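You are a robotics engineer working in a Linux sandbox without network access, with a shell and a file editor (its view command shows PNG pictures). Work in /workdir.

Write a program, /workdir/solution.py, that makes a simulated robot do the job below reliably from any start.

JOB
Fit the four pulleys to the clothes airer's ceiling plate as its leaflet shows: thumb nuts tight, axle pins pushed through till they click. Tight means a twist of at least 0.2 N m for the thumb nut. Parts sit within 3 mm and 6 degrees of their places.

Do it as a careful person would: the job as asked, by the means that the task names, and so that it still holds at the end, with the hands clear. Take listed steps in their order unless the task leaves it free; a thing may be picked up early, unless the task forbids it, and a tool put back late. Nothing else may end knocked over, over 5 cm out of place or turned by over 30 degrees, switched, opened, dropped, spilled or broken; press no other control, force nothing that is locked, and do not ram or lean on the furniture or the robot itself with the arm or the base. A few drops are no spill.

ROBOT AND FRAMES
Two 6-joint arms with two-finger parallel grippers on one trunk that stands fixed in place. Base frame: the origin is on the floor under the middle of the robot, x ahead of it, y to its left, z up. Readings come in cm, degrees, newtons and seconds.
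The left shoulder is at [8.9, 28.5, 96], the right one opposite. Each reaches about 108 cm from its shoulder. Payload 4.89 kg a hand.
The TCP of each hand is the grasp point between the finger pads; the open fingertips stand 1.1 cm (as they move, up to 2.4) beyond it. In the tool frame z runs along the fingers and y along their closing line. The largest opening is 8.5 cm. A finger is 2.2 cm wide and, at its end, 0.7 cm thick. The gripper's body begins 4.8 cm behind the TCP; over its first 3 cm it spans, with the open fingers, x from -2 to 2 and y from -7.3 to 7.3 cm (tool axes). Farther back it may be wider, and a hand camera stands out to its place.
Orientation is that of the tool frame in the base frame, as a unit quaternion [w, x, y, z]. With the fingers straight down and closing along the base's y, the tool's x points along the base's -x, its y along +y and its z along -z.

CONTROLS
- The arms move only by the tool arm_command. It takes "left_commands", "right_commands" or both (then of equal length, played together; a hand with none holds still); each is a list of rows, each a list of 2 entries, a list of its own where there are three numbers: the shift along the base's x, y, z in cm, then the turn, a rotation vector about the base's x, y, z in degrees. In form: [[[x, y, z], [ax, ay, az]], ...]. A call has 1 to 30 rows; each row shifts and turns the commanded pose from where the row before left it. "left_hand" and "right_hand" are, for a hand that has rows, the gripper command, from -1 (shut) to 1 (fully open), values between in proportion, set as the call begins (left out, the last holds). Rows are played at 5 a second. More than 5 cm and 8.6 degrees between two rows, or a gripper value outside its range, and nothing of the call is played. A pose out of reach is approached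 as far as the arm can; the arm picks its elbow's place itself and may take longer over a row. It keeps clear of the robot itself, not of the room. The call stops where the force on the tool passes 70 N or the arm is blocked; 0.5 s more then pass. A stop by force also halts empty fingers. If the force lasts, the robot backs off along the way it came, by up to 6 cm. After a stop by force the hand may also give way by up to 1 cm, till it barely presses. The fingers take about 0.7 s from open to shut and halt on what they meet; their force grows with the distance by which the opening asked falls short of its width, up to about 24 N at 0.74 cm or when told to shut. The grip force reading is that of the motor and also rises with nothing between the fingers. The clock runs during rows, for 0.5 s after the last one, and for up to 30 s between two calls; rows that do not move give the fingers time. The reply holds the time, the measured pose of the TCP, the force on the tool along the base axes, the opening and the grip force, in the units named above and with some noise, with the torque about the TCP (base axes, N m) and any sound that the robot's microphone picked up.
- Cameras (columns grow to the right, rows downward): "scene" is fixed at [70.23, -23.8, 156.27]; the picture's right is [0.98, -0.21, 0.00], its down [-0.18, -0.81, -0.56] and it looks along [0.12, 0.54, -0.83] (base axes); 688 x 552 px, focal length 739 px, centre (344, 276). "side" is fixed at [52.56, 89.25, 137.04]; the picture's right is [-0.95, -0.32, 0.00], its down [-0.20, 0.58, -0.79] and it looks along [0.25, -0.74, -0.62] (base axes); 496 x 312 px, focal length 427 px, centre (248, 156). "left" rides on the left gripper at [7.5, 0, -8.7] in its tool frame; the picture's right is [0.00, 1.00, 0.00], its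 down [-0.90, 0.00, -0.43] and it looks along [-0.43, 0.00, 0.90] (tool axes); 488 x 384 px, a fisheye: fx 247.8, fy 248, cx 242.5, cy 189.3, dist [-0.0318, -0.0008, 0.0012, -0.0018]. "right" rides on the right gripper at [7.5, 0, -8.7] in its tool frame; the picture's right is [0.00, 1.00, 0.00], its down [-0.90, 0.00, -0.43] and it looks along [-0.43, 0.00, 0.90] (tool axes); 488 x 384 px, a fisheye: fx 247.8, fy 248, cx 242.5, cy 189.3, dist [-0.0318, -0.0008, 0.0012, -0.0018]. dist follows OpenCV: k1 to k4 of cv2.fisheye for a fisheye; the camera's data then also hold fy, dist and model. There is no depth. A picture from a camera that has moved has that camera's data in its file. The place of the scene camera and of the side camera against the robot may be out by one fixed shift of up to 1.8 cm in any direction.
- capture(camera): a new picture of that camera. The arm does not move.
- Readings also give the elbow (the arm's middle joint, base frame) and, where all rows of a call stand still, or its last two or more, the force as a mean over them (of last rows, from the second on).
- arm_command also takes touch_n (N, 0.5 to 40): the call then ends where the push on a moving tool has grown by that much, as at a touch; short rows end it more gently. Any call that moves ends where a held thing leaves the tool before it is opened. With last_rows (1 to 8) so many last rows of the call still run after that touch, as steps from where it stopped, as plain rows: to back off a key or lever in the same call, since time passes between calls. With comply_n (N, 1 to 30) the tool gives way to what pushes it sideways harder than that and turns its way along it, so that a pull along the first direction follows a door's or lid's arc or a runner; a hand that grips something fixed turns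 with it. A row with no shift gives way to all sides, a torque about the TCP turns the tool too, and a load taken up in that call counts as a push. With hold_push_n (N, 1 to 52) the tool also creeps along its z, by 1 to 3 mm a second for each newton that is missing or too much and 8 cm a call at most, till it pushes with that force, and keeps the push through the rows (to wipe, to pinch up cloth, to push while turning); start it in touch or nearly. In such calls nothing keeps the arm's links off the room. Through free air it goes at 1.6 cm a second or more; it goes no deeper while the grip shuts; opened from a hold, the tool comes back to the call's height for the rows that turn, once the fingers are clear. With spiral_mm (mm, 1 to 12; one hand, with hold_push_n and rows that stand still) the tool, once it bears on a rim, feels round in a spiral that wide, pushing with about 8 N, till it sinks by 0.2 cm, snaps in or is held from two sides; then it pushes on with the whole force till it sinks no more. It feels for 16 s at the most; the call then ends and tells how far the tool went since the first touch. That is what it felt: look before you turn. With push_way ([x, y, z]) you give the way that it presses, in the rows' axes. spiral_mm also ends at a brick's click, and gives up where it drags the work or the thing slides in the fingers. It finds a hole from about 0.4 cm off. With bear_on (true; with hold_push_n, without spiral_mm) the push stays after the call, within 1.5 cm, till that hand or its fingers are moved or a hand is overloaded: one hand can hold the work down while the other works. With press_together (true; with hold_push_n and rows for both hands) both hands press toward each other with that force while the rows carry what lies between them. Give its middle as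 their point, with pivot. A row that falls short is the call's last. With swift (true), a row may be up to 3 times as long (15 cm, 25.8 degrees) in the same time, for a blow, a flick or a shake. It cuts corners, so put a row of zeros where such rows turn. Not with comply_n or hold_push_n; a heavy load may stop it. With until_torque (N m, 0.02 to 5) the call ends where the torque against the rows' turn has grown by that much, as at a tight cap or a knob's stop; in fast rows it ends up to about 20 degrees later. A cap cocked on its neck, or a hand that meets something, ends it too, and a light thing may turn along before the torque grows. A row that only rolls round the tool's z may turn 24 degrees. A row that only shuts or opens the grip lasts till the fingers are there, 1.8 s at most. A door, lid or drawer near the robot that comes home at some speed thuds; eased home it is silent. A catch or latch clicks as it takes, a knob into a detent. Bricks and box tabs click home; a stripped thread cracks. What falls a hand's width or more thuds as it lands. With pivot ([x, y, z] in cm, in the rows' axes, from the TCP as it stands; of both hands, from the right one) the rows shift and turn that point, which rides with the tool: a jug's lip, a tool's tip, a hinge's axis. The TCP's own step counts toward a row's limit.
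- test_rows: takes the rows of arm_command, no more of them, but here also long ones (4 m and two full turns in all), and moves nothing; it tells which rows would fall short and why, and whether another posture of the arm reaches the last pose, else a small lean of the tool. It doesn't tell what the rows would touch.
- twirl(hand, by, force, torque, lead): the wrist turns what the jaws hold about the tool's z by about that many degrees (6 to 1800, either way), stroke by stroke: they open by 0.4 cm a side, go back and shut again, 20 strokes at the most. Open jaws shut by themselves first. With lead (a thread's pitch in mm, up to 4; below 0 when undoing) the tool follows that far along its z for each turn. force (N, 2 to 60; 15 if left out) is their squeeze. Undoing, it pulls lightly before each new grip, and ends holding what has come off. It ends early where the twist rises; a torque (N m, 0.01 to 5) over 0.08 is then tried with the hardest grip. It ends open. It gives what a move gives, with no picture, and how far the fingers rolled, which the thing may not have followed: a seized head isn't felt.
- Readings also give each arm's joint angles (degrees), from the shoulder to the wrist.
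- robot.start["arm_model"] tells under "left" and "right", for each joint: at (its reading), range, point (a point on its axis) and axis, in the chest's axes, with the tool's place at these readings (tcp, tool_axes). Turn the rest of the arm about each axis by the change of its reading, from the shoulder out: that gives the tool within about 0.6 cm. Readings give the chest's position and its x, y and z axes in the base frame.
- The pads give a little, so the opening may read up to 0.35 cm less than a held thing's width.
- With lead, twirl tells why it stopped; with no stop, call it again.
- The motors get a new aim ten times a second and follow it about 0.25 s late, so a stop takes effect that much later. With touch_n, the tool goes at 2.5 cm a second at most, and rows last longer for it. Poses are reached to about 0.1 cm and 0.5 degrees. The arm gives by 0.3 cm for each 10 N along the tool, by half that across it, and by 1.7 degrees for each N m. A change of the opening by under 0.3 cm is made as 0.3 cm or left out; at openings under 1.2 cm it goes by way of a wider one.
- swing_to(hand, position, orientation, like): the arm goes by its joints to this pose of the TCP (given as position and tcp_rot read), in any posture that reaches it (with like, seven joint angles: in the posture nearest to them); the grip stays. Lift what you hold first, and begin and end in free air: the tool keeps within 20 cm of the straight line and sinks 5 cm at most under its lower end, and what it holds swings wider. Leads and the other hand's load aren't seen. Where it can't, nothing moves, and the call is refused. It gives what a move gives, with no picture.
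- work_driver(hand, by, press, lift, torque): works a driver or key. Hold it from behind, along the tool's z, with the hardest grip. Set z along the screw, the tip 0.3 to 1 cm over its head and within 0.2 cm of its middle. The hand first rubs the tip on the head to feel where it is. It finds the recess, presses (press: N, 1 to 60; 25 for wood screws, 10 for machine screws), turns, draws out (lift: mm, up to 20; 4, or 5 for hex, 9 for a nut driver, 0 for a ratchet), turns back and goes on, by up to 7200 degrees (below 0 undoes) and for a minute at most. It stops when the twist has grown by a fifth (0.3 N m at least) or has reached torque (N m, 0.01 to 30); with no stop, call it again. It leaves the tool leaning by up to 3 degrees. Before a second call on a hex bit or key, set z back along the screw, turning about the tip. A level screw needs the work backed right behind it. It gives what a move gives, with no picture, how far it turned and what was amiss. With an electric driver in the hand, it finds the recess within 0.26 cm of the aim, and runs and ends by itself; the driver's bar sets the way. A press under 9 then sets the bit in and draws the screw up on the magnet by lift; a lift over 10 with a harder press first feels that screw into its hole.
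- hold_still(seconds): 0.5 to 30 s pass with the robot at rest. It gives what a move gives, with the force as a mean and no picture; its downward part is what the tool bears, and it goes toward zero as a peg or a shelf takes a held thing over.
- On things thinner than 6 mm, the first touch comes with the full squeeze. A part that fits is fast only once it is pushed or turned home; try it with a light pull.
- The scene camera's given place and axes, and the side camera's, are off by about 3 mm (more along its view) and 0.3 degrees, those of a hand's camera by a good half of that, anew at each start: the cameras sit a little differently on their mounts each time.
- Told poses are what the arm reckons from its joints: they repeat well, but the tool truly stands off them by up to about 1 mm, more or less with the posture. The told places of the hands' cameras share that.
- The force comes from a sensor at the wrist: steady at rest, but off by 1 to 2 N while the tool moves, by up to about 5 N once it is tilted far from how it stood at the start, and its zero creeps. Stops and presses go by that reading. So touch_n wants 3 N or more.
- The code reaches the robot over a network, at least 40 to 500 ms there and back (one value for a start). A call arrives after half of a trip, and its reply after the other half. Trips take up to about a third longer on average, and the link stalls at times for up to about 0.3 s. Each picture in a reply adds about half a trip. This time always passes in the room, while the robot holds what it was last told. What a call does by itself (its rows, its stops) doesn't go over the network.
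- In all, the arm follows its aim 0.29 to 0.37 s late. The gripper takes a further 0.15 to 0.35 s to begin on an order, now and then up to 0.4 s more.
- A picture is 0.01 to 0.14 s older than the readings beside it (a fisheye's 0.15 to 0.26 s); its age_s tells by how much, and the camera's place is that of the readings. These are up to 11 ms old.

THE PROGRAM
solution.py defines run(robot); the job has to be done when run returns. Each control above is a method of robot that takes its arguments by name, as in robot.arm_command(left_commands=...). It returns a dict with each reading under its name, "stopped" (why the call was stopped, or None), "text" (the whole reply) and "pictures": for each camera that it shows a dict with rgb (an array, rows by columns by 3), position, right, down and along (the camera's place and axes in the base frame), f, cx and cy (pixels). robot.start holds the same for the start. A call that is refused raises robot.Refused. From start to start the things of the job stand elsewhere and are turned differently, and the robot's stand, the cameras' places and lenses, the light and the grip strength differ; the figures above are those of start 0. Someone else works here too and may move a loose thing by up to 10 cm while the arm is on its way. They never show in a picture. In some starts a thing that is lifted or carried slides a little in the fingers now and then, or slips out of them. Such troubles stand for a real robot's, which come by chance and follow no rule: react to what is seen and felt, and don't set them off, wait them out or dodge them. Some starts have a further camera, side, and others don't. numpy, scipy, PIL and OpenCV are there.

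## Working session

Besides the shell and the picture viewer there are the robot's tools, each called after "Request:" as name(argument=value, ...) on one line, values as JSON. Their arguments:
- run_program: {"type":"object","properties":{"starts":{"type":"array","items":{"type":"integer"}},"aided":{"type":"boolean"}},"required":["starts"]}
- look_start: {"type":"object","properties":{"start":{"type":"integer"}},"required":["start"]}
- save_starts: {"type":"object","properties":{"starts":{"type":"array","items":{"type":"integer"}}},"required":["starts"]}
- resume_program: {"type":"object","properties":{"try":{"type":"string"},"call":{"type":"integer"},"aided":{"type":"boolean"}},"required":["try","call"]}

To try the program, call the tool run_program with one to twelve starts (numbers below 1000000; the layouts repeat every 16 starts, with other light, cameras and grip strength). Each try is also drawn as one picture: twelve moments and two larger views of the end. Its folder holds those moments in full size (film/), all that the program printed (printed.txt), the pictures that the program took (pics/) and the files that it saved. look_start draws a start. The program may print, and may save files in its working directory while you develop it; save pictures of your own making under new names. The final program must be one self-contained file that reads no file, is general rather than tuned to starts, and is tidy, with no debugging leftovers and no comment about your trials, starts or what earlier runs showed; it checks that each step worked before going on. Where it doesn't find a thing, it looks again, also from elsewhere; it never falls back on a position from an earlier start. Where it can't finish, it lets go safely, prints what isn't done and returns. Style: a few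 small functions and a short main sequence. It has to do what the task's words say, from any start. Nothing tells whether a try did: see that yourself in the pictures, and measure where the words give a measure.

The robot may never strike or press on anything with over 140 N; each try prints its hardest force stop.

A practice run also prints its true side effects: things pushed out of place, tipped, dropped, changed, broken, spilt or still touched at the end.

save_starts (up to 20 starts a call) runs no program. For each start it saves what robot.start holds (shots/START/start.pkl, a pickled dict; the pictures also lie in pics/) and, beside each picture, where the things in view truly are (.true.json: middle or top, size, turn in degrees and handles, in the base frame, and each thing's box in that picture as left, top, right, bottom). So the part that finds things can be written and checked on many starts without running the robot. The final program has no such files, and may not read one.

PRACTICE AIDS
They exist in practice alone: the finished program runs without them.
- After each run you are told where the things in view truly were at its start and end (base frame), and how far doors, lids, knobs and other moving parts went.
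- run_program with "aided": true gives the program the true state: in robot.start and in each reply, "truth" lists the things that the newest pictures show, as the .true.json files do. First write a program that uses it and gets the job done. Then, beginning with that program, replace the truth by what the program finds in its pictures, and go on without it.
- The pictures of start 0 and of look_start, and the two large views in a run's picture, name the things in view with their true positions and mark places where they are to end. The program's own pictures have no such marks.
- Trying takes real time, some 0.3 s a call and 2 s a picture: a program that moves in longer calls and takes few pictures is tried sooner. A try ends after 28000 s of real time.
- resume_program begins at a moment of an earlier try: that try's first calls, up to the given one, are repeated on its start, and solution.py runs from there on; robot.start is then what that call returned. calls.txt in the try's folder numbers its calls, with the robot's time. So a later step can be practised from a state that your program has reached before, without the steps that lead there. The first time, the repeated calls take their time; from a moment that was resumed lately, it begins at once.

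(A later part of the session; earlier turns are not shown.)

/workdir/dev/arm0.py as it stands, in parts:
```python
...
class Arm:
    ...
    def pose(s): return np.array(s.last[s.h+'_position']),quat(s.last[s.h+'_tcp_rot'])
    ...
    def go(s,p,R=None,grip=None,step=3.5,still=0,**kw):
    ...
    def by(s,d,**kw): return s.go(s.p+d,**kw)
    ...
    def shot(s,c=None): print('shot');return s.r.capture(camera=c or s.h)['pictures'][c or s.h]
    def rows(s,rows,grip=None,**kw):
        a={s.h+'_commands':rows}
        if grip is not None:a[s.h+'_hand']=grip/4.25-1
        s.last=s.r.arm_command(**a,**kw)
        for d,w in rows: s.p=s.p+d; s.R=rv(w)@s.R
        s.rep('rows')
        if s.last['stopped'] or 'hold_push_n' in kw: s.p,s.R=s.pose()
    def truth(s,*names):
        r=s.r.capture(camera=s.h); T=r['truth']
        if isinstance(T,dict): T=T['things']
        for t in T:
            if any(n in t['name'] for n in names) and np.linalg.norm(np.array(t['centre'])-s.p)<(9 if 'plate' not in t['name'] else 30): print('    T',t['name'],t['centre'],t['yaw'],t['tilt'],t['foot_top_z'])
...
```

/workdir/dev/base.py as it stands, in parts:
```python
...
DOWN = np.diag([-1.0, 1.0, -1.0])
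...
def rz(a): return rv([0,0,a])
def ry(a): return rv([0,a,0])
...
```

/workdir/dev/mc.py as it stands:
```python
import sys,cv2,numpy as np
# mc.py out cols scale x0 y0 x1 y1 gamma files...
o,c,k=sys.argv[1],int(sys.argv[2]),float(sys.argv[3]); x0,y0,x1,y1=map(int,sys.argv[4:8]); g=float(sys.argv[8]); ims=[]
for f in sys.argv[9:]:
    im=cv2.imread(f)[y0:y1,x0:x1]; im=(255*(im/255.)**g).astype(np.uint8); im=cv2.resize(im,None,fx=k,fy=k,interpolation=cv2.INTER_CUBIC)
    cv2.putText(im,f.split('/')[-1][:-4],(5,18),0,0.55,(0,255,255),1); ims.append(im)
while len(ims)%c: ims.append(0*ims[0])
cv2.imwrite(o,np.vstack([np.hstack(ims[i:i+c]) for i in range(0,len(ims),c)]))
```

Request:
resume_program(try="runs/006_start0", call=149, aided=true)

```text
start 0: the program ran to its end; ended at 323 s after 20 calls; force stops 0; side effects: ap pin0 is still touched; picture: runs/007_start0/film.png
truly, at the start (base frame, cm): ceiling plate middle [78.5, 26.3, 72.9], turned -86.0 degrees; pulley yoke middle [93.1, 42.5, 73.7], turned -67.0 degrees; pulley wheel middle [69.9, 47.8, 74.4], turned -92.0 degrees; pulley yoke middle [94.8, 31.6, 73.7], turned -120.0 degrees; pulley wheel middle [74.9, 47.6, 74.4], turned -92.0 degrees; pulley yoke middle [93.7, 24.6, 73.7], turned -96.0 degrees; pulley wheel middle [79.9, 47.4, 74.4], turned -92.0 degrees; pulley yoke middle [97.0, 17.8, 73.7], turned -110.0 degrees; pulley wheel middle [84.9, 47.3, 74.4], turned -92.0 degrees; thumb nut middle [88.0, 10.5, 72.7], turned 164.0 degrees; axle pin middle [65.4, 37.0, 73.5], turned -88.0 degrees; thumb nut middle [102.0, 10.6, 72.7], turned -117.0 degrees; axle pin middle [65.5, 32.0, 73.5], turned -88.0 degrees; thumb nut middle [69.7, 6.0, 72.7], turned -36.0 degrees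; axle pin middle [65.7, 27.0, 73.5], turned -88.0 degrees; thumb nut middle [75.6, 6.5, 72.7], turned 133.0 degrees
truly, at the end (base frame, cm): ceiling plate middle [78.3, 26.2, 72.9], turned -85.0 degrees; pulley yoke middle [77.6, 37.1, 74.1], turned -87.0 degrees; pulley wheel middle [69.9, 47.8, 74.4], turned -92.0 degrees; pulley yoke middle [94.8, 31.6, 73.7], turned -120.0 degrees; pulley wheel middle [74.9, 47.6, 74.4], turned -92.0 degrees; pulley yoke middle [93.7, 24.6, 73.7], turned -96.0 degrees; pulley wheel middle [79.9, 47.4, 74.4], turned -92.0 degrees; pulley yoke middle [97.0, 17.8, 73.7], turned -110.0 degrees; pulley wheel middle [75.1, 36.9, 74.9], turned -86.0 degrees; thumb nut middle [88.0, 10.5, 72.7], turned 164.0 degrees; axle pin middle [73.0, 36.8, 74.9], turned -87.0 degrees; thumb nut middle [102.0, 10.6, 72.7], turned -117.0 degrees; axle pin middle [65.6, 32.0, 73.5], turned -88.0 degrees; thumb nut middle [69.7, 6.0, 72.7], turned -36.0 degrees; axle pin middle [65.7, 27.0, 73.5], turned -88.0 degrees; thumb nut middle [79.8, 37.2, 73.4], turned 121.0 degrees
 [-1.0, -0.1, 0.2] [0.03, -0.03, 0.01] w 1.36 23.7 
go 304.3 l [70.39 36.69 76.82] err [-0.42 -0.05  0.02] [-0.34 -0.12 -0.25] F [0.0, 0.0, 0.0] [-0.01, 0.0, 0.0] w 1.36 23.6 stopped in row 3 (left hand): the force on the tool changed by as much as was asked; the commanded pose now lies on the row's line, as far along as the tool got
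    >> stopped in row 3 (left hand): the force on the tool changed by as much as was asked; the commanded pose now lies on the row's line, as far along as the tool got
    T ceiling plate [78.3, 26.3, 72.9] -85.0 0 [72.0, 73.9]
    T pulley wheel [75.0, 36.9, 74.9] -87.0 90 [73.0, 76.8]
    T axle pin [72.1, 36.7, 74.9] -87.0 91 [74.2, 75.6]
    T axle pin [65.6, 32.0, 73.5] -88.0 90 [72.8, 74.2]
go 307.4 l [70.47 36.68 76.82] err [-0.07 -0.02  0.  ] [-0.11 -0.    0.11] F [-0.2, 0.7, -0.3] [0.06, -0.07, 0.04] w 1.36 23.5 
    T ceiling plate [78.3, 26.3, 72.9] -85.0 0 [72.0, 73.9]
    T axle pin [72.2, 36.7, 74.9] -87.0 91 [74.2, 75.6]
    T axle pin [65.6, 32.0, 73.5] -88.0 90 [72.8, 74.2]
go 310.3 l [70.68 36.69 76.79] err [-0.01 -0.02 -0.03] [0. 0. 0.] F [-0.5, 0.4, 0.3] [0.0, -0.06, 0.02] w 1.36 23.8 
    T ceiling plate [78.3, 26.3, 72.9] -85.0 0 [72.0, 73.9]
    T axle pin [72.4, 36.8, 74.9] -87.0 91 [74.2, 75.6]
    T axle pin [65.6, 32.0, 73.5] -88.0 90 [72.8, 74.2]
go 313.3 l [70.86 36.71 76.82] err [ 0.02 -0.    0.  ] [0. 0. 0.] F [-0.5, 0.2, -0.3] [0.02, -0.1, 0.02] w 1.36 23.9 
    T ceiling plate [78.3, 26.3, 72.9] -85.0 0 [72.0, 73.9]
    T axle pin [72.6, 36.8, 74.9] -87.0 91 [74.2, 75.6]
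    T axle pin [65.6, 32.0, 73.5] -88.0 90 [72.8, 74.2]
go 316.4 l [70.99 36.7  76.82] err [ 0.   -0.02  0.  ] [0. 0. 0.] F [-2.5, 1.2, 1.4] [0.18, 0.0, 0.1] w 1.36 23.9 
    T ceiling plate [78.3, 26.2, 72.9] -85.0 0 [72.0, 73.9]
    T axle pin [72.8, 36.8, 74.9] -87.0 92 [74.2, 75.7]
    T axle pin [65.6, 32.0, 73.5] -88.0 90 [72.8, 74.2]
go 319.3 l [71.12 36.73 76.83] err [-0.02  0.    0.01] [-0.    0.11  0.11] F [-2.7, 1.1, 0.2] [0.04, -0.07, 0.06] w 1.36 23.6 
    T ceiling plate [78.3, 26.2, 72.9] -85.0 0 [72.0, 73.9]
    T axle pin [72.9, 36.8, 74.9] -87.0 92 [74.2, 75.7]
    T axle pin [65.6, 32.0, 73.5] -88.0 90 [72.8, 74.2]
go 322.2 l [71.25 36.74 76.84] err [-0.04  0.    0.02] [-0.    0.11  0.11] F [-3.6, 1.7, 0.4] [0.05, -0.02, 0.07] w 1.36 23.9 
    T ceiling plate [78.3, 26.2, 72.9] -85.0 0 [72.0, 73.9]
    T axle pin [73.0, 36.8, 74.9] -87.0 92 [74.2, 75.7]
    T axle pin [65.6, 32.0, 73.5] -88.0 90 [72.8, 74.2]
```

```bash
cd /workdir; cut -c1-200 runs/007_start0/printed.txt | grep -v '>> stopped'; P=runs/007_start0/pics; python3 dev/mc.py v/a.png 6 2.6 190 200 290 340 0.7 $(ls $P/*left.png)
```

```text
go 295.1 l [69.62 36.71 79.79] err [ 0.01  0.03 -0.01] [-0.34 -0.12 -0.25] F [-0.1, -0.2, -0.4] [0.02, -0.04, 0.0] w 1.36 23.9 
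go 296.8 l [69.61 36.72 76.77] err [ 0.    0.04 -0.03] [-0.34 -0.12 -0.25] F [-0.2, -0.3, 0.0] [0.03, -0.04, 0.0] w 1.36 23.6 
    T ceiling plate [78.3, 26.3, 72.9] -85.0 0 [72.0, 73.9]
    T axle pin [71.4, 36.8, 74.9] -87.0 90 [74.2, 75.6]
    T axle pin [65.6, 32.0, 73.5] -88.0 90 [72.8, 74.2]
go 299.7 l [70.   36.76 76.75] err [-0.01  0.06 -0.05] [-0.34 -0.12 -0.25] F [0.0, -0.3, -0.1] [0.03, -0.01, 0.0] w 1.36 24.4 
    T ceiling plate [78.3, 26.3, 72.9] -85.0 0 [72.0, 73.9]
    T axle pin [71.8, 36.8, 74.8] -87.0 90 [74.1, 75.5]
    T axle pin [65.6, 32.0, 73.5] -88.0 90 [72.8, 74.2]
go 302.6 l [70.37 36.68 76.84] err [-0.04 -0.04  0.04] [-0.34 -0.12 -0.25] F [-1.0, -0.1, 0.2] [0.03, -0.03, 0.01] w 1.36 23.7 
go 304.3 l [70.39 36.69 76.82] err [-0.42 -0.05  0.02] [-0.34 -0.12 -0.25] F [0.0, 0.0, 0.0] [-0.01, 0.0, 0.0] w 1.36 23.6 stopped in row 3 (left hand): the force on the tool changed by as much as was
    T ceiling plate [78.3, 26.3, 72.9] -85.0 0 [72.0, 73.9]
    T pulley wheel [75.0, 36.9, 74.9] -87.0 90 [73.0, 76.8]
    T axle pin [72.1, 36.7, 74.9] -87.0 91 [74.2, 75.6]
    T axle pin [65.6, 32.0, 73.5] -88.0 90 [72.8, 74.2]
go 307.4 l [70.47 36.68 76.82] err [-0.07 -0.02  0.  ] [-0.11 -0.    0.11] F [-0.2, 0.7, -0.3] [0.06, -0.07, 0.04] w 1.36 23.5 
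    T ceiling plate [78.3, 26.3, 72.9] -85.0 0 [72.0, 73.9]
    T axle pin [72.2, 36.7, 74.9] -87.0 91 [74.2, 75.6]
    T axle pin [65.6, 32.0, 73.5] -88.0 90 [72.8, 74.2]
go 310.3 l [70.68 36.69 76.79] err [-0.01 -0.02 -0.03] [0. 0. 0.] F [-0.5, 0.4, 0.3] [0.0, -0.06, 0.02] w 1.36 23.8 
    T ceiling plate [78.3, 26.3, 72.9] -85.0 0 [72.0, 73.9]
    T axle pin [72.4, 36.8, 74.9] -87.0 91 [74.2, 75.6]
    T axle pin [65.6, 32.0, 73.5] -88.0 90 [72.8, 74.2]
go 313.3 l [70.86 36.71 76.82] err [ 0.02 -0.    0.  ] [0. 0. 0.] F [-0.5, 0.2, -0.3] [0.02, -0.1, 0.02] w 1.36 23.9 
    T ceiling plate [78.3, 26.3, 72.9] -85.0 0 [72.0, 73.9]
    T axle pin [72.6, 36.8, 74.9] -87.0 91 [74.2, 75.6]
    T axle pin [65.6, 32.0, 73.5] -88.0 90 [72.8, 74.2]
go 316.4 l [70.99 36.7  76.82] err [ 0.   -0.02  0.  ] [0. 0. 0.] F [-2.5, 1.2, 1.4] [0.18, 0.0, 0.1] w 1.36 23.9 
    T ceiling plate [78.3, 26.2, 72.9] -85.0 0 [72.0, 73.9]
    T axle pin [72.8, 36.8, 74.9] -87.0 92 [74.2, 75.7]
    T axle pin [65.6, 32.0, 73.5] -88.0 90 [72.8, 74.2]
go 319.3 l [71.12 36.73 76.83] err [-0.02  0.    0.01] [-0.    0.11  0.11] F [-2.7, 1.1, 0.2] [0.04, -0.07, 0.06] w 1.36 23.6 
    T ceiling plate [78.3, 26.2, 72.9] -85.0 0 [72.0, 73.9]
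    T axle pin [72.9, 36.8, 74.9] -87.0 92 [74.2, 75.7]
    T axle pin [65.6, 32.0, 73.5] -88.0 90 [72.8, 74.2]
go 322.2 l [71.25 36.74 76.84] err [-0.04  0.    0.02] [-0.    0.11  0.11] F [-3.6, 1.7, 0.4] [0.05, -0.02, 0.07] w 1.36 23.9 
    T ceiling plate [78.3, 26.2, 72.9] -85.0 0 [72.0, 73.9]
    T axle pin [73.0, 36.8, 74.9] -87.0 92 [74.2, 75.7]
    T axle pin [65.6, 32.0, 73.5] -88.0 90 [72.8, 74.2]
```

View /workdir/v/a.png

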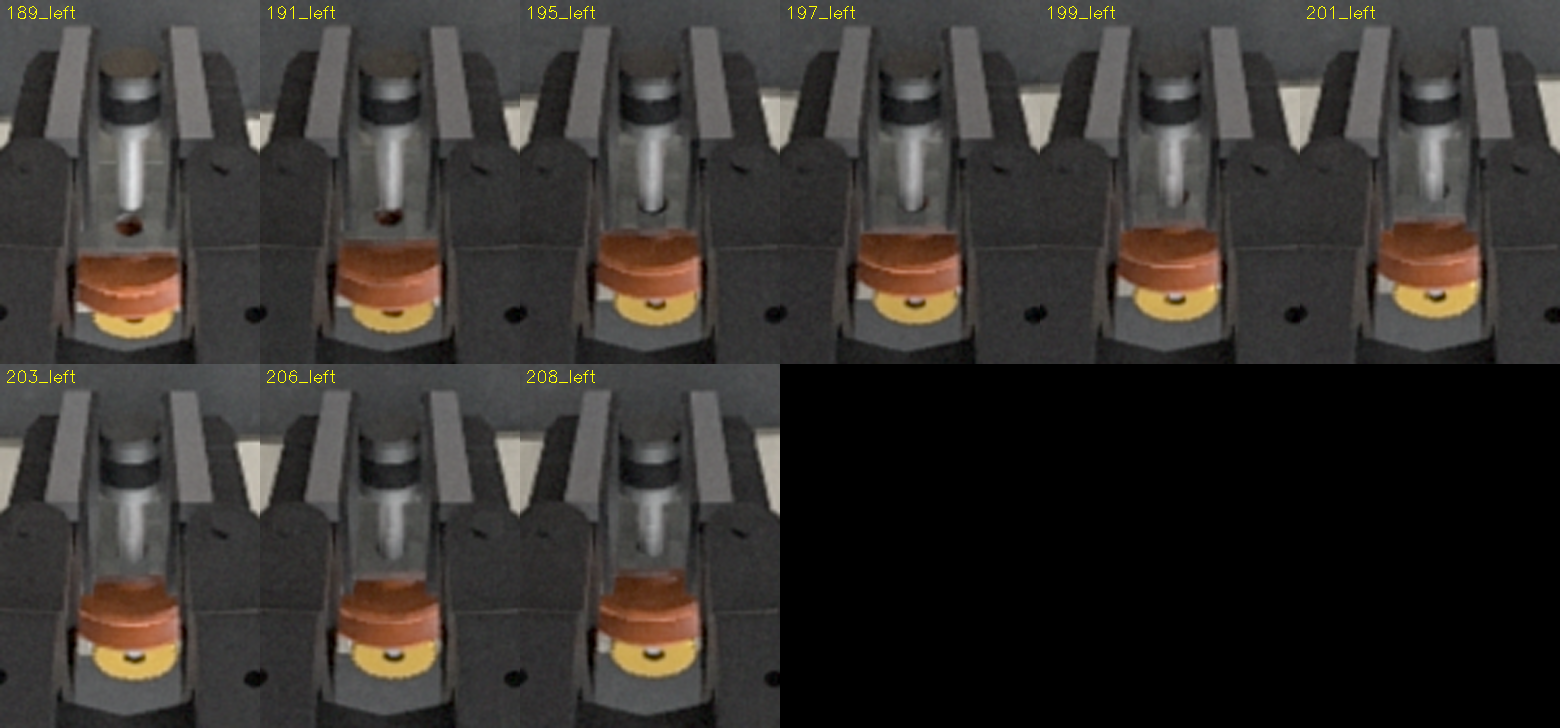

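```bash
cd /workdir; cat > dev/e5.py <<'E'
def run(robot):
    L=Arm(robot,'left');Rt=Arm(robot,'right')
    YR=rz(3);C=np.array([75.1,36.95,74.9]);a=YR[:,0]
    T=C-5.5*a+[0,0,1.92]
    L.go(T+[0,0,3],YR@DOWN);L.go(T,still=2)
    L.by(1.6*a,step=.1,still=2)
    L.truth('pin','plate','wheel')
    for k in range(14):
        L.by(.2*a,step=.05,still=2)
        if k%2:L.truth('pin','plate')
    L.rows([Z]*3,grip=2.4);L.p,L.R=L.pose();L.by([0,0,5]);L.truth('pin','plate','wheel','yoke')
E
cat dev/base.py dev/arm0.py dev/e5.py > solution.py
```

```text
(no output)
```

Request:
resume_program(try="runs/006_start0", call=149, aided=true)

```text
start 0: the program ran to its end; ended at 347 s after 28 calls; force stops 0; side effects: none; picture: runs/008_start0/film.png
truly, at the start (base frame, cm): ceiling plate middle [78.5, 26.3, 72.9], turned -86.0 degrees; pulley yoke middle [93.1, 42.5, 73.7], turned -67.0 degrees; pulley wheel middle [69.9, 47.8, 74.4], turned -92.0 degrees; pulley yoke middle [94.8, 31.6, 73.7], turned -120.0 degrees; pulley wheel middle [74.9, 47.6, 74.4], turned -92.0 degrees; pulley yoke middle [93.7, 24.6, 73.7], turned -96.0 degrees; pulley wheel middle [79.9, 47.4, 74.4], turned -92.0 degrees; pulley yoke middle [97.0, 17.8, 73.7], turned -110.0 degrees; pulley wheel middle [84.9, 47.3, 74.4], turned -92.0 degrees; thumb nut middle [88.0, 10.5, 72.7], turned 164.0 degrees; axle pin middle [65.4, 37.0, 73.5], turned -88.0 degrees; thumb nut middle [102.0, 10.6, 72.7], turned -117.0 degrees; axle pin middle [65.5, 32.0, 73.5], turned -88.0 degrees; thumb nut middle [69.7, 6.0, 72.7], turned -36.0 degrees; axle pin middle [65.7, 27.0, 73.5], turned -88.0 degrees; thumb nut middle [75.6, 6.5, 72.7], turned 133.0 degrees
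truly, at the end (base frame, cm): ceiling plate middle [79.9, 25.9, 72.9], turned -90.0 degrees; pulley yoke middle [80.2, 36.8, 74.1], turned -92.0 degrees; pulley wheel middle [69.9, 47.8, 74.4], turned -92.0 degrees; pulley yoke middle [94.8, 31.6, 73.7], turned -120.0 degrees; pulley wheel middle [74.9, 47.6, 74.4], turned -92.0 degrees; pulley yoke middle [93.7, 24.6, 73.7], turned -96.0 degrees; pulley wheel middle [79.9, 47.4, 74.4], turned -92.0 degrees; pulley yoke middle [97.0, 17.8, 73.7], turned -110.0 degrees; pulley wheel middle [77.6, 36.8, 74.9], turned -92.0 degrees; thumb nut middle [88.0, 10.5, 72.7], turned 164.0 degrees; axle pin middle [75.4, 36.8, 74.8], turned -88.0 degrees; thumb nut middle [102.0, 10.6, 72.7], turned -117.0 degrees; axle pin middle [65.6, 32.0, 73.5], turned -88.0 degrees; thumb nut middle [69.7, 6.0, 72.7], turned -36.0 degrees; axle pin middle [65.7, 27.0, 73.5], turned -88.0 degrees; thumb nut middle [82.3, 36.7, 73.4], turned 116.0 degrees
plate [78.7, 26.2, 72.9] -87.0 0 [72.0, 73.9]
    T axle pin [73.6, 36.8, 74.9] -87.0 91 [74.2, 75.7]
    T axle pin [65.6, 32.0, 73.5] -88.0 90 [72.8, 74.2]
go 316.3 l [72.01 36.69 76.82] err [-0.19 -0.11 -0.  ] [-0.23 -0.01 -0.02] F [-4.0, 1.9, 1.3] [-0.01, -0.05, 0.07] w 1.36 23.9 
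go 318.8 l [72.23 36.71 76.83] err [-0.17 -0.1   0.01] [-0.23 -0.01 -0.02] F [-4.3, 1.7, 1.5] [0.02, -0.1, 0.07] w 1.36 23.5 
    T ceiling plate [78.9, 26.1, 72.9] -87.0 0 [72.0, 73.9]
    T axle pin [74.0, 36.8, 74.9] -87.0 91 [74.2, 75.7]
    T axle pin [65.6, 32.0, 73.5] -88.0 90 [72.8, 74.2]
go 321.9 l [72.5  36.68 76.83] err [-0.1  -0.14  0.01] [-0.34 -0.12 -0.02] F [-1.3, 1.0, 0.2] [-0.02, -0.05, 0.03] w 1.36 23.6 
go 324.4 l [72.66 36.68 76.82] err [-0.14 -0.15 -0.  ] [-0.23 -0.01 -0.02] F [-3.4, 1.5, 0.0] [0.03, -0.03, 0.06] w 1.36 24.0 
    T ceiling plate [79.2, 26.1, 72.9] -88.0 0 [72.0, 73.9]
    T axle pin [74.4, 36.8, 74.9] -87.0 91 [74.2, 75.7]
go 327.6 l [72.83 36.68 76.84] err [-0.17 -0.16  0.02] [-0.23  0.11 -0.02] F [-3.6, 1.2, -0.2] [0.01, -0.03, 0.05] w 1.36 23.5 
go 330.1 l [73.05 36.71 76.83] err [-0.15 -0.14  0.01] [-0.35  0.11 -0.14] F [-3.6, 0.0, 0.6] [-0.06, -0.04, -0.01] w 1.36 24.1 
    T ceiling plate [79.4, 26.0, 72.9] -89.0 0 [72.0, 73.9]
    T axle pin [74.8, 36.8, 74.9] -87.0 91 [74.2, 75.7]
go 333.4 l [73.17 36.68 76.85] err [-0.23 -0.18  0.03] [-0.23 -0.01 -0.02] F [-3.7, 1.9, 0.9] [-0.04, -0.02, 0.04] w 1.36 23.9 
go 335.9 l [73.39 36.66 76.88] err [-0.21 -0.21  0.06] [-0.23  0.11 -0.14] F [-4.1, 1.6, 0.4] [0.04, -0.09, 0.03] w 1.36 23.0 
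    T ceiling plate [79.7, 26.0, 72.9] -90.0 0 [72.0, 73.9]
    T axle pin [75.2, 36.7, 75.0] -87.0 91 [74.2, 75.7]
go 339.2 l [73.61 36.67 76.83] err [-0.19 -0.21  0.01] [-0.23  0.11 -0.14] F [-3.8, 1.3, 0.4] [0.03, -0.03, 0.01] w 1.36 23.7 
go 341.8 l [73.81 36.69 76.8 ] err [-0.19 -0.2  -0.02] [-0.23 -0.01 -0.14] F [-4.2, 1.0, 1.1] [0.05, -0.05, -0.01] w 1.36 23.7 
    T ceiling plate [79.9, 25.9, 72.9] -90.0 0 [72.0, 73.9]
    T axle pin [75.5, 36.8, 74.9] -87.0 92 [74.2, 75.7]
rows 344.9 l [73.81 36.69 76.8 ] err [-0.19 -0.2  -0.02] [-0.34 -0.01 -0.14] F [-0.4, -0.3, 0.0] [0.03, -0.07, 0.0] w 2.37 0.1 
go 346.4 l [73.89 36.65 81.8 ] err [ 0.08 -0.04  0.  ] [ 0.   -0.11  0.  ] F [0.0, 0.1, -0.1] [-0.01, -0.01, 0.0] w 2.37 0.1 
    T ceiling plate [79.9, 25.9, 72.9] -90.0 0 [72.0, 73.9]
    T pulley wheel [77.6, 36.8, 74.9] -92.0 90 [72.8, 77.0]
    T axle pin [75.4, 36.8, 74.8] -88.0 94 [74.0, 75.7]
```

```bash
cd /workdir; cut -c1-200 runs/008_start0/printed.txt | grep -v '>> stopped\|65.6, 32'
```

```text
go 295.1 l [69.57 36.7  79.81] err [-0.04  0.04 -0.01] [-0.34 -0.12 -0.25] F [-0.1, -0.1, -0.3] [0.01, -0.04, 0.0] w 1.36 23.9 
go 296.8 l [69.6  36.71 76.81] err [-0.01  0.05 -0.01] [-0.34 -0.12 -0.25] F [-0.1, -0.2, 0.1] [0.01, -0.01, 0.0] w 1.36 23.6 
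go 301.7 l [71.1  36.68 76.82] err [-0.11 -0.07 -0.  ] [-0.34 -0.12 -0.14] F [-0.2, 0.0, -0.1] [0.0, -0.04, 0.0] w 1.36 24.4 
    T ceiling plate [78.4, 26.2, 72.9] -85.0 0 [72.0, 73.9]
    T pulley wheel [75.1, 36.9, 74.9] -86.0 89 [73.0, 76.8]
    T axle pin [72.8, 36.8, 74.9] -87.0 91 [74.2, 75.7]
go 304.9 l [71.23 36.71 76.85] err [-0.18 -0.05  0.03] [-0.23 -0.01 -0.02] F [-2.9, 1.0, 1.0] [0.05, -0.01, 0.06] w 1.36 23.6 
go 307.4 l [71.47 36.7  76.84] err [-0.13 -0.07  0.02] [-0.23  0.11 -0.02] F [-3.4, 1.8, 0.3] [0.02, -0.01, 0.08] w 1.36 23.7 
    T ceiling plate [78.5, 26.2, 72.9] -86.0 0 [72.0, 73.9]
    T axle pin [73.2, 36.8, 74.9] -87.0 91 [74.2, 75.7]
go 310.5 l [71.6  36.69 76.82] err [-0.2  -0.09 -0.  ] [-0.23  0.11 -0.02] F [-3.7, 1.4, 0.5] [0.0, -0.04, 0.07] w 1.36 24.0 
go 313.1 l [71.86 36.68 76.82] err [-0.14 -0.11 -0.  ] [-0.23 -0.01 -0.02] F [-3.8, 1.7, 1.0] [0.06, -0.06, 0.08] w 1.36 24.3 
    T ceiling plate [78.7, 26.2, 72.9] -87.0 0 [72.0, 73.9]
    T axle pin [73.6, 36.8, 74.9] -87.0 91 [74.2, 75.7]
go 316.3 l [72.01 36.69 76.82] err [-0.19 -0.11 -0.  ] [-0.23 -0.01 -0.02] F [-4.0, 1.9, 1.3] [-0.01, -0.05, 0.07] w 1.36 23.9 
go 318.8 l [72.23 36.71 76.83] err [-0.17 -0.1   0.01] [-0.23 -0.01 -0.02] F [-4.3, 1.7, 1.5] [0.02, -0.1, 0.07] w 1.36 23.5 
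    T ceiling plate [78.9, 26.1, 72.9] -87.0 0 [72.0, 73.9]
    T axle pin [74.0, 36.8, 74.9] -87.0 91 [74.2, 75.7]
go 321.9 l [72.5  36.68 76.83] err [-0.1  -0.14  0.01] [-0.34 -0.12 -0.02] F [-1.3, 1.0, 0.2] [-0.02, -0.05, 0.03] w 1.36 23.6 
go 324.4 l [72.66 36.68 76.82] err [-0.14 -0.15 -0.  ] [-0.23 -0.01 -0.02] F [-3.4, 1.5, 0.0] [0.03, -0.03, 0.06] w 1.36 24.0 
    T ceiling plate [79.2, 26.1, 72.9] -88.0 0 [72.0, 73.9]
    T axle pin [74.4, 36.8, 74.9] -87.0 91 [74.2, 75.7]
go 327.6 l [72.83 36.68 76.84] err [-0.17 -0.16  0.02] [-0.23  0.11 -0.02] F [-3.6, 1.2, -0.2] [0.01, -0.03, 0.05] w 1.36 23.5 
go 330.1 l [73.05 36.71 76.83] err [-0.15 -0.14  0.01] [-0.35  0.11 -0.14] F [-3.6, 0.0, 0.6] [-0.06, -0.04, -0.01] w 1.36 24.1 
    T ceiling plate [79.4, 26.0, 72.9] -89.0 0 [72.0, 73.9]
    T axle pin [74.8, 36.8, 74.9] -87.0 91 [74.2, 75.7]
go 333.4 l [73.17 36.68 76.85] err [-0.23 -0.18  0.03] [-0.23 -0.01 -0.02] F [-3.7, 1.9, 0.9] [-0.04, -0.02, 0.04] w 1.36 23.9 
go 335.9 l [73.39 36.66 76.88] err [-0.21 -0.21  0.06] [-0.23  0.11 -0.14] F [-4.1, 1.6, 0.4] [0.04, -0.09, 0.03] w 1.36 23.0 
    T ceiling plate [79.7, 26.0, 72.9] -90.0 0 [72.0, 73.9]
    T axle pin [75.2, 36.7, 75.0] -87.0 91 [74.2, 75.7]
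go 339.2 l [73.61 36.67 76.83] err [-0.19 -0.21  0.01] [-0.23  0.11 -0.14] F [-3.8, 1.3, 0.4] [0.03, -0.03, 0.01] w 1.36 23.7 
go 341.8 l [73.81 36.69 76.8 ] err [-0.19 -0.2  -0.02] [-0.23 -0.01 -0.14] F [-4.2, 1.0, 1.1] [0.05, -0.05, -0.01] w 1.36 23.7 
    T ceiling plate [79.9, 25.9, 72.9] -90.0 0 [72.0, 73.9]
    T axle pin [75.5, 36.8, 74.9] -87.0 92 [74.2, 75.7]
rows 344.9 l [73.81 36.69 76.8 ] err [-0.19 -0.2  -0.02] [-0.34 -0.01 -0.14] F [-0.4, -0.3, 0.0] [0.03, -0.07, 0.0] w 2.37 0.1 
go 346.4 l [73.89 36.65 81.8 ] err [ 0.08 -0.04  0.  ] [ 0.   -0.11  0.  ] F [0.0, 0.1, -0.1] [-0.01, -0.01, 0.0] w 2.37 0.1 
    T ceiling plate [79.9, 25.9, 72.9] -90.0 0 [72.0, 73.9]
    T pulley wheel [77.6, 36.8, 74.9] -92.0 90 [72.8, 77.0]
    T axle pin [75.4, 36.8, 74.8] -88.0 94 [74.0, 75.7]
```

```bash
cd /workdir; cat > dev/e5.py <<'E'
def run(robot):
    L=Arm(robot,'left');Rt=Arm(robot,'right')
    YR=rz(3);C=np.array([75.1,36.95,74.9]);a=YR[:,0]
    H=np.array([78.3,26.3,72.4])+rz(5)@[-1,-7.2,0]; HR=rz(40)@ry(-20)@DOWN; H=H-2.4*HR[:,2]
    Rt.go(H+[0,0,8],HR,grip=0);Rt.go(H+[0,0,.7]);Rt.by([0,0,-1.5],step=.2,touch_n=4)
    Rt.rows([Z]*8,hold_push_n=30,push_way=[0,0,-1],bear_on=True);Rt.shot('scene')
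    T=C-5.5*a+[0,0,1.92]
    L.go(T+[0,0,3],YR@DOWN);L.go(T,still=2)
    L.by(1.6*a,step=.1,still=2)
    L.truth('pin','plate','wheel')
    for k in range(14):
        L.by(.2*a,step=.05,still=2);print(L.last['right_ft_force'])
        if k%2:L.truth('pin','plate','wheel')
    L.rows([Z]*3,grip=2.4);L.p,L.R=L.pose();L.by([0,0,5]);L.truth('pin','plate','wheel','yoke');L.shot('scene')
E
cat dev/base.py dev/arm0.py dev/e5.py > solution.py
```

```text
(no output)
```

Request:
resume_program(try="runs/006_start0", call=149, aided=true)

```text
start 0: the program ran to its end; ended at 360 s after 34 calls; force stops 0; side effects: ap plate is still touched; picture: runs/009_start0/film.png
truly, at the start (base frame, cm): ceiling plate middle [78.5, 26.3, 72.9], turned -86.0 degrees; pulley yoke middle [93.1, 42.5, 73.7], turned -67.0 degrees; pulley wheel middle [69.9, 47.8, 74.4], turned -92.0 degrees; pulley yoke middle [94.8, 31.6, 73.7], turned -120.0 degrees; pulley wheel middle [74.9, 47.6, 74.4], turned -92.0 degrees; pulley yoke middle [93.7, 24.6, 73.7], turned -96.0 degrees; pulley wheel middle [79.9, 47.4, 74.4], turned -92.0 degrees; pulley yoke middle [97.0, 17.8, 73.7], turned -110.0 degrees; pulley wheel middle [84.9, 47.3, 74.4], turned -92.0 degrees; thumb nut middle [88.0, 10.5, 72.7], turned 164.0 degrees; axle pin middle [65.4, 37.0, 73.5], turned -88.0 degrees; thumb nut middle [102.0, 10.6, 72.7], turned -117.0 degrees; axle pin middle [65.5, 32.0, 73.5], turned -88.0 degrees; thumb nut middle [69.7, 6.0, 72.7], turned -36.0 degrees; axle pin middle [65.7, 27.0, 73.5], turned -88.0 degrees; thumb nut middle [75.6, 6.5, 72.7], turned 133.0 degrees
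truly, at the end (base frame, cm): ceiling plate middle [79.4, 26.2, 72.9], turned -89.0 degrees; pulley yoke middle [79.4, 37.1, 74.1], turned -90.0 degrees; pulley wheel middle [69.9, 47.8, 74.4], turned -92.0 degrees; pulley yoke middle [94.8, 31.6, 73.7], turned -120.0 degrees; pulley wheel middle [74.9, 47.6, 74.4], turned -92.0 degrees; pulley yoke middle [93.7, 24.6, 73.7], turned -96.0 degrees; pulley wheel middle [79.9, 47.4, 74.4], turned -92.0 degrees; pulley yoke middle [97.0, 17.8, 73.7], turned -110.0 degrees; pulley wheel middle [77.0, 37.1, 74.9], turned -90.0 degrees; thumb nut middle [88.0, 10.5, 72.7], turned 164.0 degrees; axle pin middle [75.3, 37.0, 74.9], turned -87.0 degrees; thumb nut middle [102.0, 10.6, 72.7], turned -117.0 degrees; axle pin middle [65.6, 32.0, 73.5], turned -88.0 degrees; thumb nut middle [69.7, 6.0, 72.7], turned -36.0 degrees; axle pin middle [65.7, 27.0, 73.5], turned -88.0 degrees; thumb nut middle [81.5, 37.0, 73.4], turned 118.0 degrees
T ceiling plate [79.1, 26.3, 72.9] -88.0 0 [72.0, 73.9]
    T pulley wheel [76.3, 37.1, 74.9] -89.0 90 [73.0, 76.8]
    T axle pin [74.0, 36.9, 74.9] -86.0 91 [74.2, 75.6]
    T axle pin [65.6, 32.0, 73.5] -88.0 90 [72.8, 74.2]
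go 333.4 l [72.44 36.87 76.78] err [-0.16  0.05 -0.04] [0.11 0.12 0.21] F [-4.7, 5.2, -0.4] [0.08, 0.04, 0.17] w 1.36 23.3 
[2.3, -0.6, 29.1]
go 335.9 l [72.59 36.86 76.81] err [-0.21  0.03 -0.01] [0.11 0.12 0.09] F [-8.0, 5.2, 1.3] [0.1, 0.01, 0.16] w 1.36 23.9 
[2.5, -0.4, 28.9]
    T ceiling plate [79.1, 26.3, 72.9] -88.0 0 [72.0, 73.9]
    T pulley wheel [76.4, 37.1, 74.9] -88.0 89 [73.0, 76.8]
    T axle pin [74.3, 37.0, 74.9] -86.0 92 [74.2, 75.7]
go 339.2 l [72.81 36.87 76.8 ] err [-0.19  0.03 -0.02] [0.11 0.   0.09] F [-5.5, 5.8, 1.0] [0.14, 0.0, 0.16] w 1.36 23.8 
[2.4, -0.6, 29.3]
go 341.8 l [73.01 36.89 76.81] err [-0.19  0.04 -0.01] [0.23 0.01 0.21] F [-5.1, 6.6, 1.0] [0.16, -0.03, 0.16] w 1.36 23.7 
[2.7, -0.6, 29.0]
    T ceiling plate [79.1, 26.3, 72.9] -88.0 0 [72.0, 73.9]
    T pulley wheel [76.5, 37.1, 74.9] -89.0 90 [73.0, 76.8]
    T axle pin [74.7, 37.0, 74.9] -86.0 92 [74.2, 75.7]
go 344.9 l [73.12 36.88 76.8 ] err [-0.28  0.02 -0.02] [0.23 0.12 0.09] F [-7.1, 7.8, 1.6] [0.15, 0.03, 0.12] w 1.36 23.8 
[2.7, -0.4, 29.0]
go 347.4 l [73.26 36.9  76.81] err [-0.34  0.03 -0.01] [ 0.22  0.35 -0.02] F [-11.0, 6.7, 2.4] [0.15, 0.05, 0.08] w 1.36 23.8 
[4.0, -0.7, 28.4]
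    T ceiling plate [79.2, 26.3, 72.9] -88.0 0 [72.0, 73.9]
    T pulley wheel [76.6, 37.1, 74.9] -90.0 90 [73.0, 76.9]
    T axle pin [75.0, 37.0, 74.9] -87.0 92 [74.2, 75.7]
go 350.6 l [73.38 36.9  76.79] err [-0.42  0.02 -0.03] [0.33 0.35 0.09] F [-11.1, 8.7, 2.5] [0.2, 0.09, 0.1] w 1.36 23.9 
[4.7, -0.9, 28.5]
go 353.1 l [73.64 36.92 76.79] err [-0.36  0.03 -0.03] [ 0.22  0.35 -0.02] F [-11.1, 9.1, 1.1] [0.18, 0.11, 0.03] w 1.36 23.4 
[6.1, -1.0, 28.3]
    T ceiling plate [79.4, 26.2, 72.9] -89.0 0 [72.0, 73.9]
    T pulley wheel [77.0, 37.1, 74.9] -90.0 90 [73.0, 76.9]
    T axle pin [75.4, 37.0, 74.9] -87.0 92 [74.2, 75.7]
rows 357.2 l [73.61 36.92 76.84] err [-0.39  0.03  0.02] [ 0.33  0.47 -0.36] F [-0.1, -0.1, -0.1] [0.0, -0.04, 0.0] w 2.37 0.1 
go 358.7 l [73.97 36.63 81.78] err [ 0.36 -0.29 -0.06] [-0.56 -0.59  0.46] F [0.1, 0.3, -0.1] [-0.04, 0.0, 0.0] w 2.37 0.0 
    T ceiling plate [79.4, 26.2, 72.9] -89.0 0 [72.0, 73.9]
    T pulley wheel [77.0, 37.1, 74.9] -90.0 91 [73.0, 76.9]
    T axle pin [75.3, 37.0, 74.9] -87.0 93 [74.1, 75.7]
shot
```

```bash
cd /workdir; cut -c1-300 runs/009_start0/printed.txt | grep -v '>> stopped\|65.6, 32'
```

```text
go 296.9 r [77.19 18.49 82.64] err [-0.11 -0.02 -0.02] [-0.31  0.04 -0.04] F [-0.9, 0.4, 1.6] [-0.09, -0.06, -0.03] w 0.0 19.4 
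go 298.6 r [77.25 18.49 75.4 ] err [-0.05 -0.02  0.04] [ 0.11 -0.05 -0.1 ] F [-0.4, 0.5, 1.0] [-0.1, -0.02, -0.03] w 0.0 19.9 
go 300.6 r [77.25 18.49 75.02] err [-0.05 -0.02  1.16] [ 0.11 -0.05 -0.1 ] F [-0.7, 0.9, 1.2] [-0.15, -0.07, -0.04] w 0.0 14.0 stopped in row 5 (right hand): the force on the tool changed by as much as was asked; the commanded pose now lies on the row's line, as far along as the tool got
rows 303.3 r [77.23 18.48 75.01] err [-0.02 -0.01 -0.01] [ 0.05 -0.48 -0.01] F [-7.9, -4.6, 31.3] [-0.31, 0.18, -0.05] w 0.0 14.1 
shot
go 305.4 l [69.53 36.58 79.89] err [-0.08 -0.08  0.07] [-0.34 -0.24 -0.25] F [-0.9, -0.1, -0.1] [0.01, -0.13, 0.01] w 1.36 23.6 
go 308.1 l [69.61 36.68 76.84] err [0.   0.02 0.02] [-0.33 -0.35 -0.25] F [0.1, 0.1, -0.3] [-0.03, -0.01, 0.01] w 1.36 24.1 
go 313.0 l [70.9  36.72 76.84] err [-0.31 -0.03  0.02] [-0.12  0.23 -0.02] F [-8.8, 2.4, 1.4] [0.06, 0.0, 0.1] w 1.36 23.5 
    T ceiling plate [78.6, 26.3, 72.9] -86.0 0 [72.0, 73.9]
    T pulley wheel [75.5, 37.0, 74.9] -88.0 90 [73.0, 76.8]
    T axle pin [72.6, 36.8, 74.9] -87.0 90 [74.2, 75.6]
go 316.2 l [71.05 36.74 76.84] err [-0.36 -0.02  0.02] [-0.01  0.34  0.09] F [-9.0, 3.4, 2.0] [0.09, 0.07, 0.14] w 1.36 24.0 
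[-0.7, -1.3, 28.2]
go 318.7 l [71.22 36.75 76.83] err [-0.38 -0.02  0.01] [-0.01  0.34  0.09] F [-9.3, 3.5, 1.8] [0.09, 0.05, 0.14] w 1.36 23.9 
[-0.8, -1.3, 29.9]
    T ceiling plate [78.8, 26.3, 72.9] -87.0 0 [72.0, 73.9]
    T pulley wheel [75.9, 37.1, 74.9] -88.0 90 [73.0, 76.8]
    T axle pin [73.0, 36.9, 74.9] -86.0 90 [74.2, 75.6]
go 321.9 l [71.46 36.8  76.82] err [-0.34  0.02 -0.  ] [-0.01  0.34  0.09] F [-9.9, 3.1, 2.2] [0.12, 0.06, 0.14] w 1.36 23.2 
[0.8, -0.5, 29.0]
go 324.4 l [71.65 36.8  76.81] err [-0.35  0.01 -0.01] [-0.01  0.46  0.09] F [-9.4, 3.4, 0.3] [0.08, 0.12, 0.13] w 1.4 23.5 
[2.0, -0.4, 29.2]
    T ceiling plate [79.1, 26.3, 72.9] -88.0 0 [72.0, 73.9]
    T pulley wheel [76.2, 37.1, 74.9] -89.0 90 [73.0, 76.8]
    T axle pin [73.4, 36.9, 74.9] -86.0 91 [74.2, 75.6]
go 327.6 l [72.06 36.81 76.82] err [-0.14  0.01 -0.  ] [ 0.12 -0.11  0.21] F [-2.3, 5.6, 0.9] [0.14, -0.05, 0.19] w 1.36 24.1 
[2.4, -0.6, 29.2]
go 330.1 l [72.25 36.83 76.77] err [-0.15  0.02 -0.05] [0.   0.   0.09] F [-2.5, 4.4, -0.8] [0.1, -0.03, 0.15] w 1.36 23.2 
[2.3, -0.7, 29.2]
    T ceiling plate [79.1, 26.3, 72.9] -88.0 0 [72.0, 73.9]
    T pulley wheel [76.3, 37.1, 74.9] -89.0 90 [73.0, 76.8]
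    T axle pin [74.0, 36.9, 74.9] -86.0 91 [74.2, 75.6]
go 333.4 l [72.44 36.87 76.78] err [-0.16  0.05 -0.04] [0.11 0.12 0.21] F [-4.7, 5.2, -0.4] [0.08, 0.04, 0.17] w 1.36 23.3 
[2.3, -0.6, 29.1]
go 335.9 l [72.59 36.86 76.81] err [-0.21  0.03 -0.01] [0.11 0.12 0.09] F [-8.0, 5.2, 1.3] [0.1, 0.01, 0.16] w 1.36 23.9 
[2.5, -0.4, 28.9]
    T ceiling plate [79.1, 26.3, 72.9] -88.0 0 [72.0, 73.9]
    T pulley wheel [76.4, 37.1, 74.9] -88.0 89 [73.0, 76.8]
    T axle pin [74.3, 37.0, 74.9] -86.0 92 [74.2, 75.7]
go 339.2 l [72.81 36.87 76.8 ] err [-0.19  0.03 -0.02] [0.11 0.   0.09] F [-5.5, 5.8, 1.0] [0.14, 0.0, 0.16] w 1.36 23.8 
[2.4, -0.6, 29.3]
go 341.8 l [73.01 36.89 76.81] err [-0.19  0.04 -0.01] [0.23 0.01 0.21] F [-5.1, 6.6, 1.0] [0.16, -0.03, 0.16] w 1.36 23.7 
[2.7, -0.6, 29.0]
    T ceiling plate [79.1, 26.3, 72.9] -88.0 0 [72.0, 73.9]
    T pulley wheel [76.5, 37.1, 74.9] -89.0 90 [73.0, 76.8]
    T axle pin [74.7, 37.0, 74.9] -86.0 92 [74.2, 75.7]
go 344.9 l [73.12 36.88 76.8 ] err [-0.28  0.02 -0.02] [0.23 0.12 0.09] F [-7.1, 7.8, 1.6] [0.15, 0.03, 0.12] w 1.36 23.8 
[2.7, -0.4, 29.0]
go 347.4 l [73.26 36.9  76.81] err [-0.34  0.03 -0.01] [ 0.22  0.35 -0.02] F [-11.0, 6.7, 2.4] [0.15, 0.05, 0.08] w 1.36 23.8 
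[4.0, -0.7, 28.4]
    T ceiling plate [79.2, 26.3, 72.9] -88.0 0 [72.0, 73.9]
    T pulley wheel [76.6, 37.1, 74.9] -90.0 90 [73.0, 76.9]
    T axle pin [75.0, 37.0, 74.9] -87.0 92 [74.2, 75.7]
go 350.6 l [73.38 36.9  76.79] err [-0.42  0.02 -0.03] [0.33 0.35 0.09] F [-11.1, 8.7, 2.5] [0.2, 0.09, 0.1] w 1.36 23.9 
[4.7, -0.9, 28.5]
go 353.1 l [73.64 36.92 76.79] err [-0.36  0.03 -0.03] [ 0.22  0.35 -0.02] F [-11.1, 9.1, 1.1] [0.18, 0.11, 0.03] w 1.36 23.4 
[6.1, -1.0, 28.3]
    T ceiling plate [79.4, 26.2, 72.9] -89.0 0 [72.0, 73.9]
    T pulley wheel [77.0, 37.1, 74.9] -90.0 90 [73.0, 76.9]
    T axle pin [75.4, 37.0, 74.9] -87.0 92 [74.2, 75.7]
rows 357.2 l [73.61 36.92 76.84] err [-0.39  0.03  0.02] [ 0.33  0.47 -0.36] F [-0.1, -0.1, -0.1] [0.0, -0.04, 0.0] w 2.37 0.1 
go 358.7 l [73.97 36.63 81.78] err [ 0.36 -0.29 -0.06] [-0.56 -0.59  0.46] F [0.1, 0.3, -0.1] [-0.04, 0.0, 0.0] w 2.37 0.0 
    T ceiling plate [79.4, 26.2, 72.9] -89.0 0 [72.0, 73.9]
    T pulley wheel [77.0, 37.1, 74.9] -90.0 91 [73.0, 76.9]
    T axle pin [75.3, 37.0, 74.9] -87.0 93 [74.1, 75.7]
shot
```

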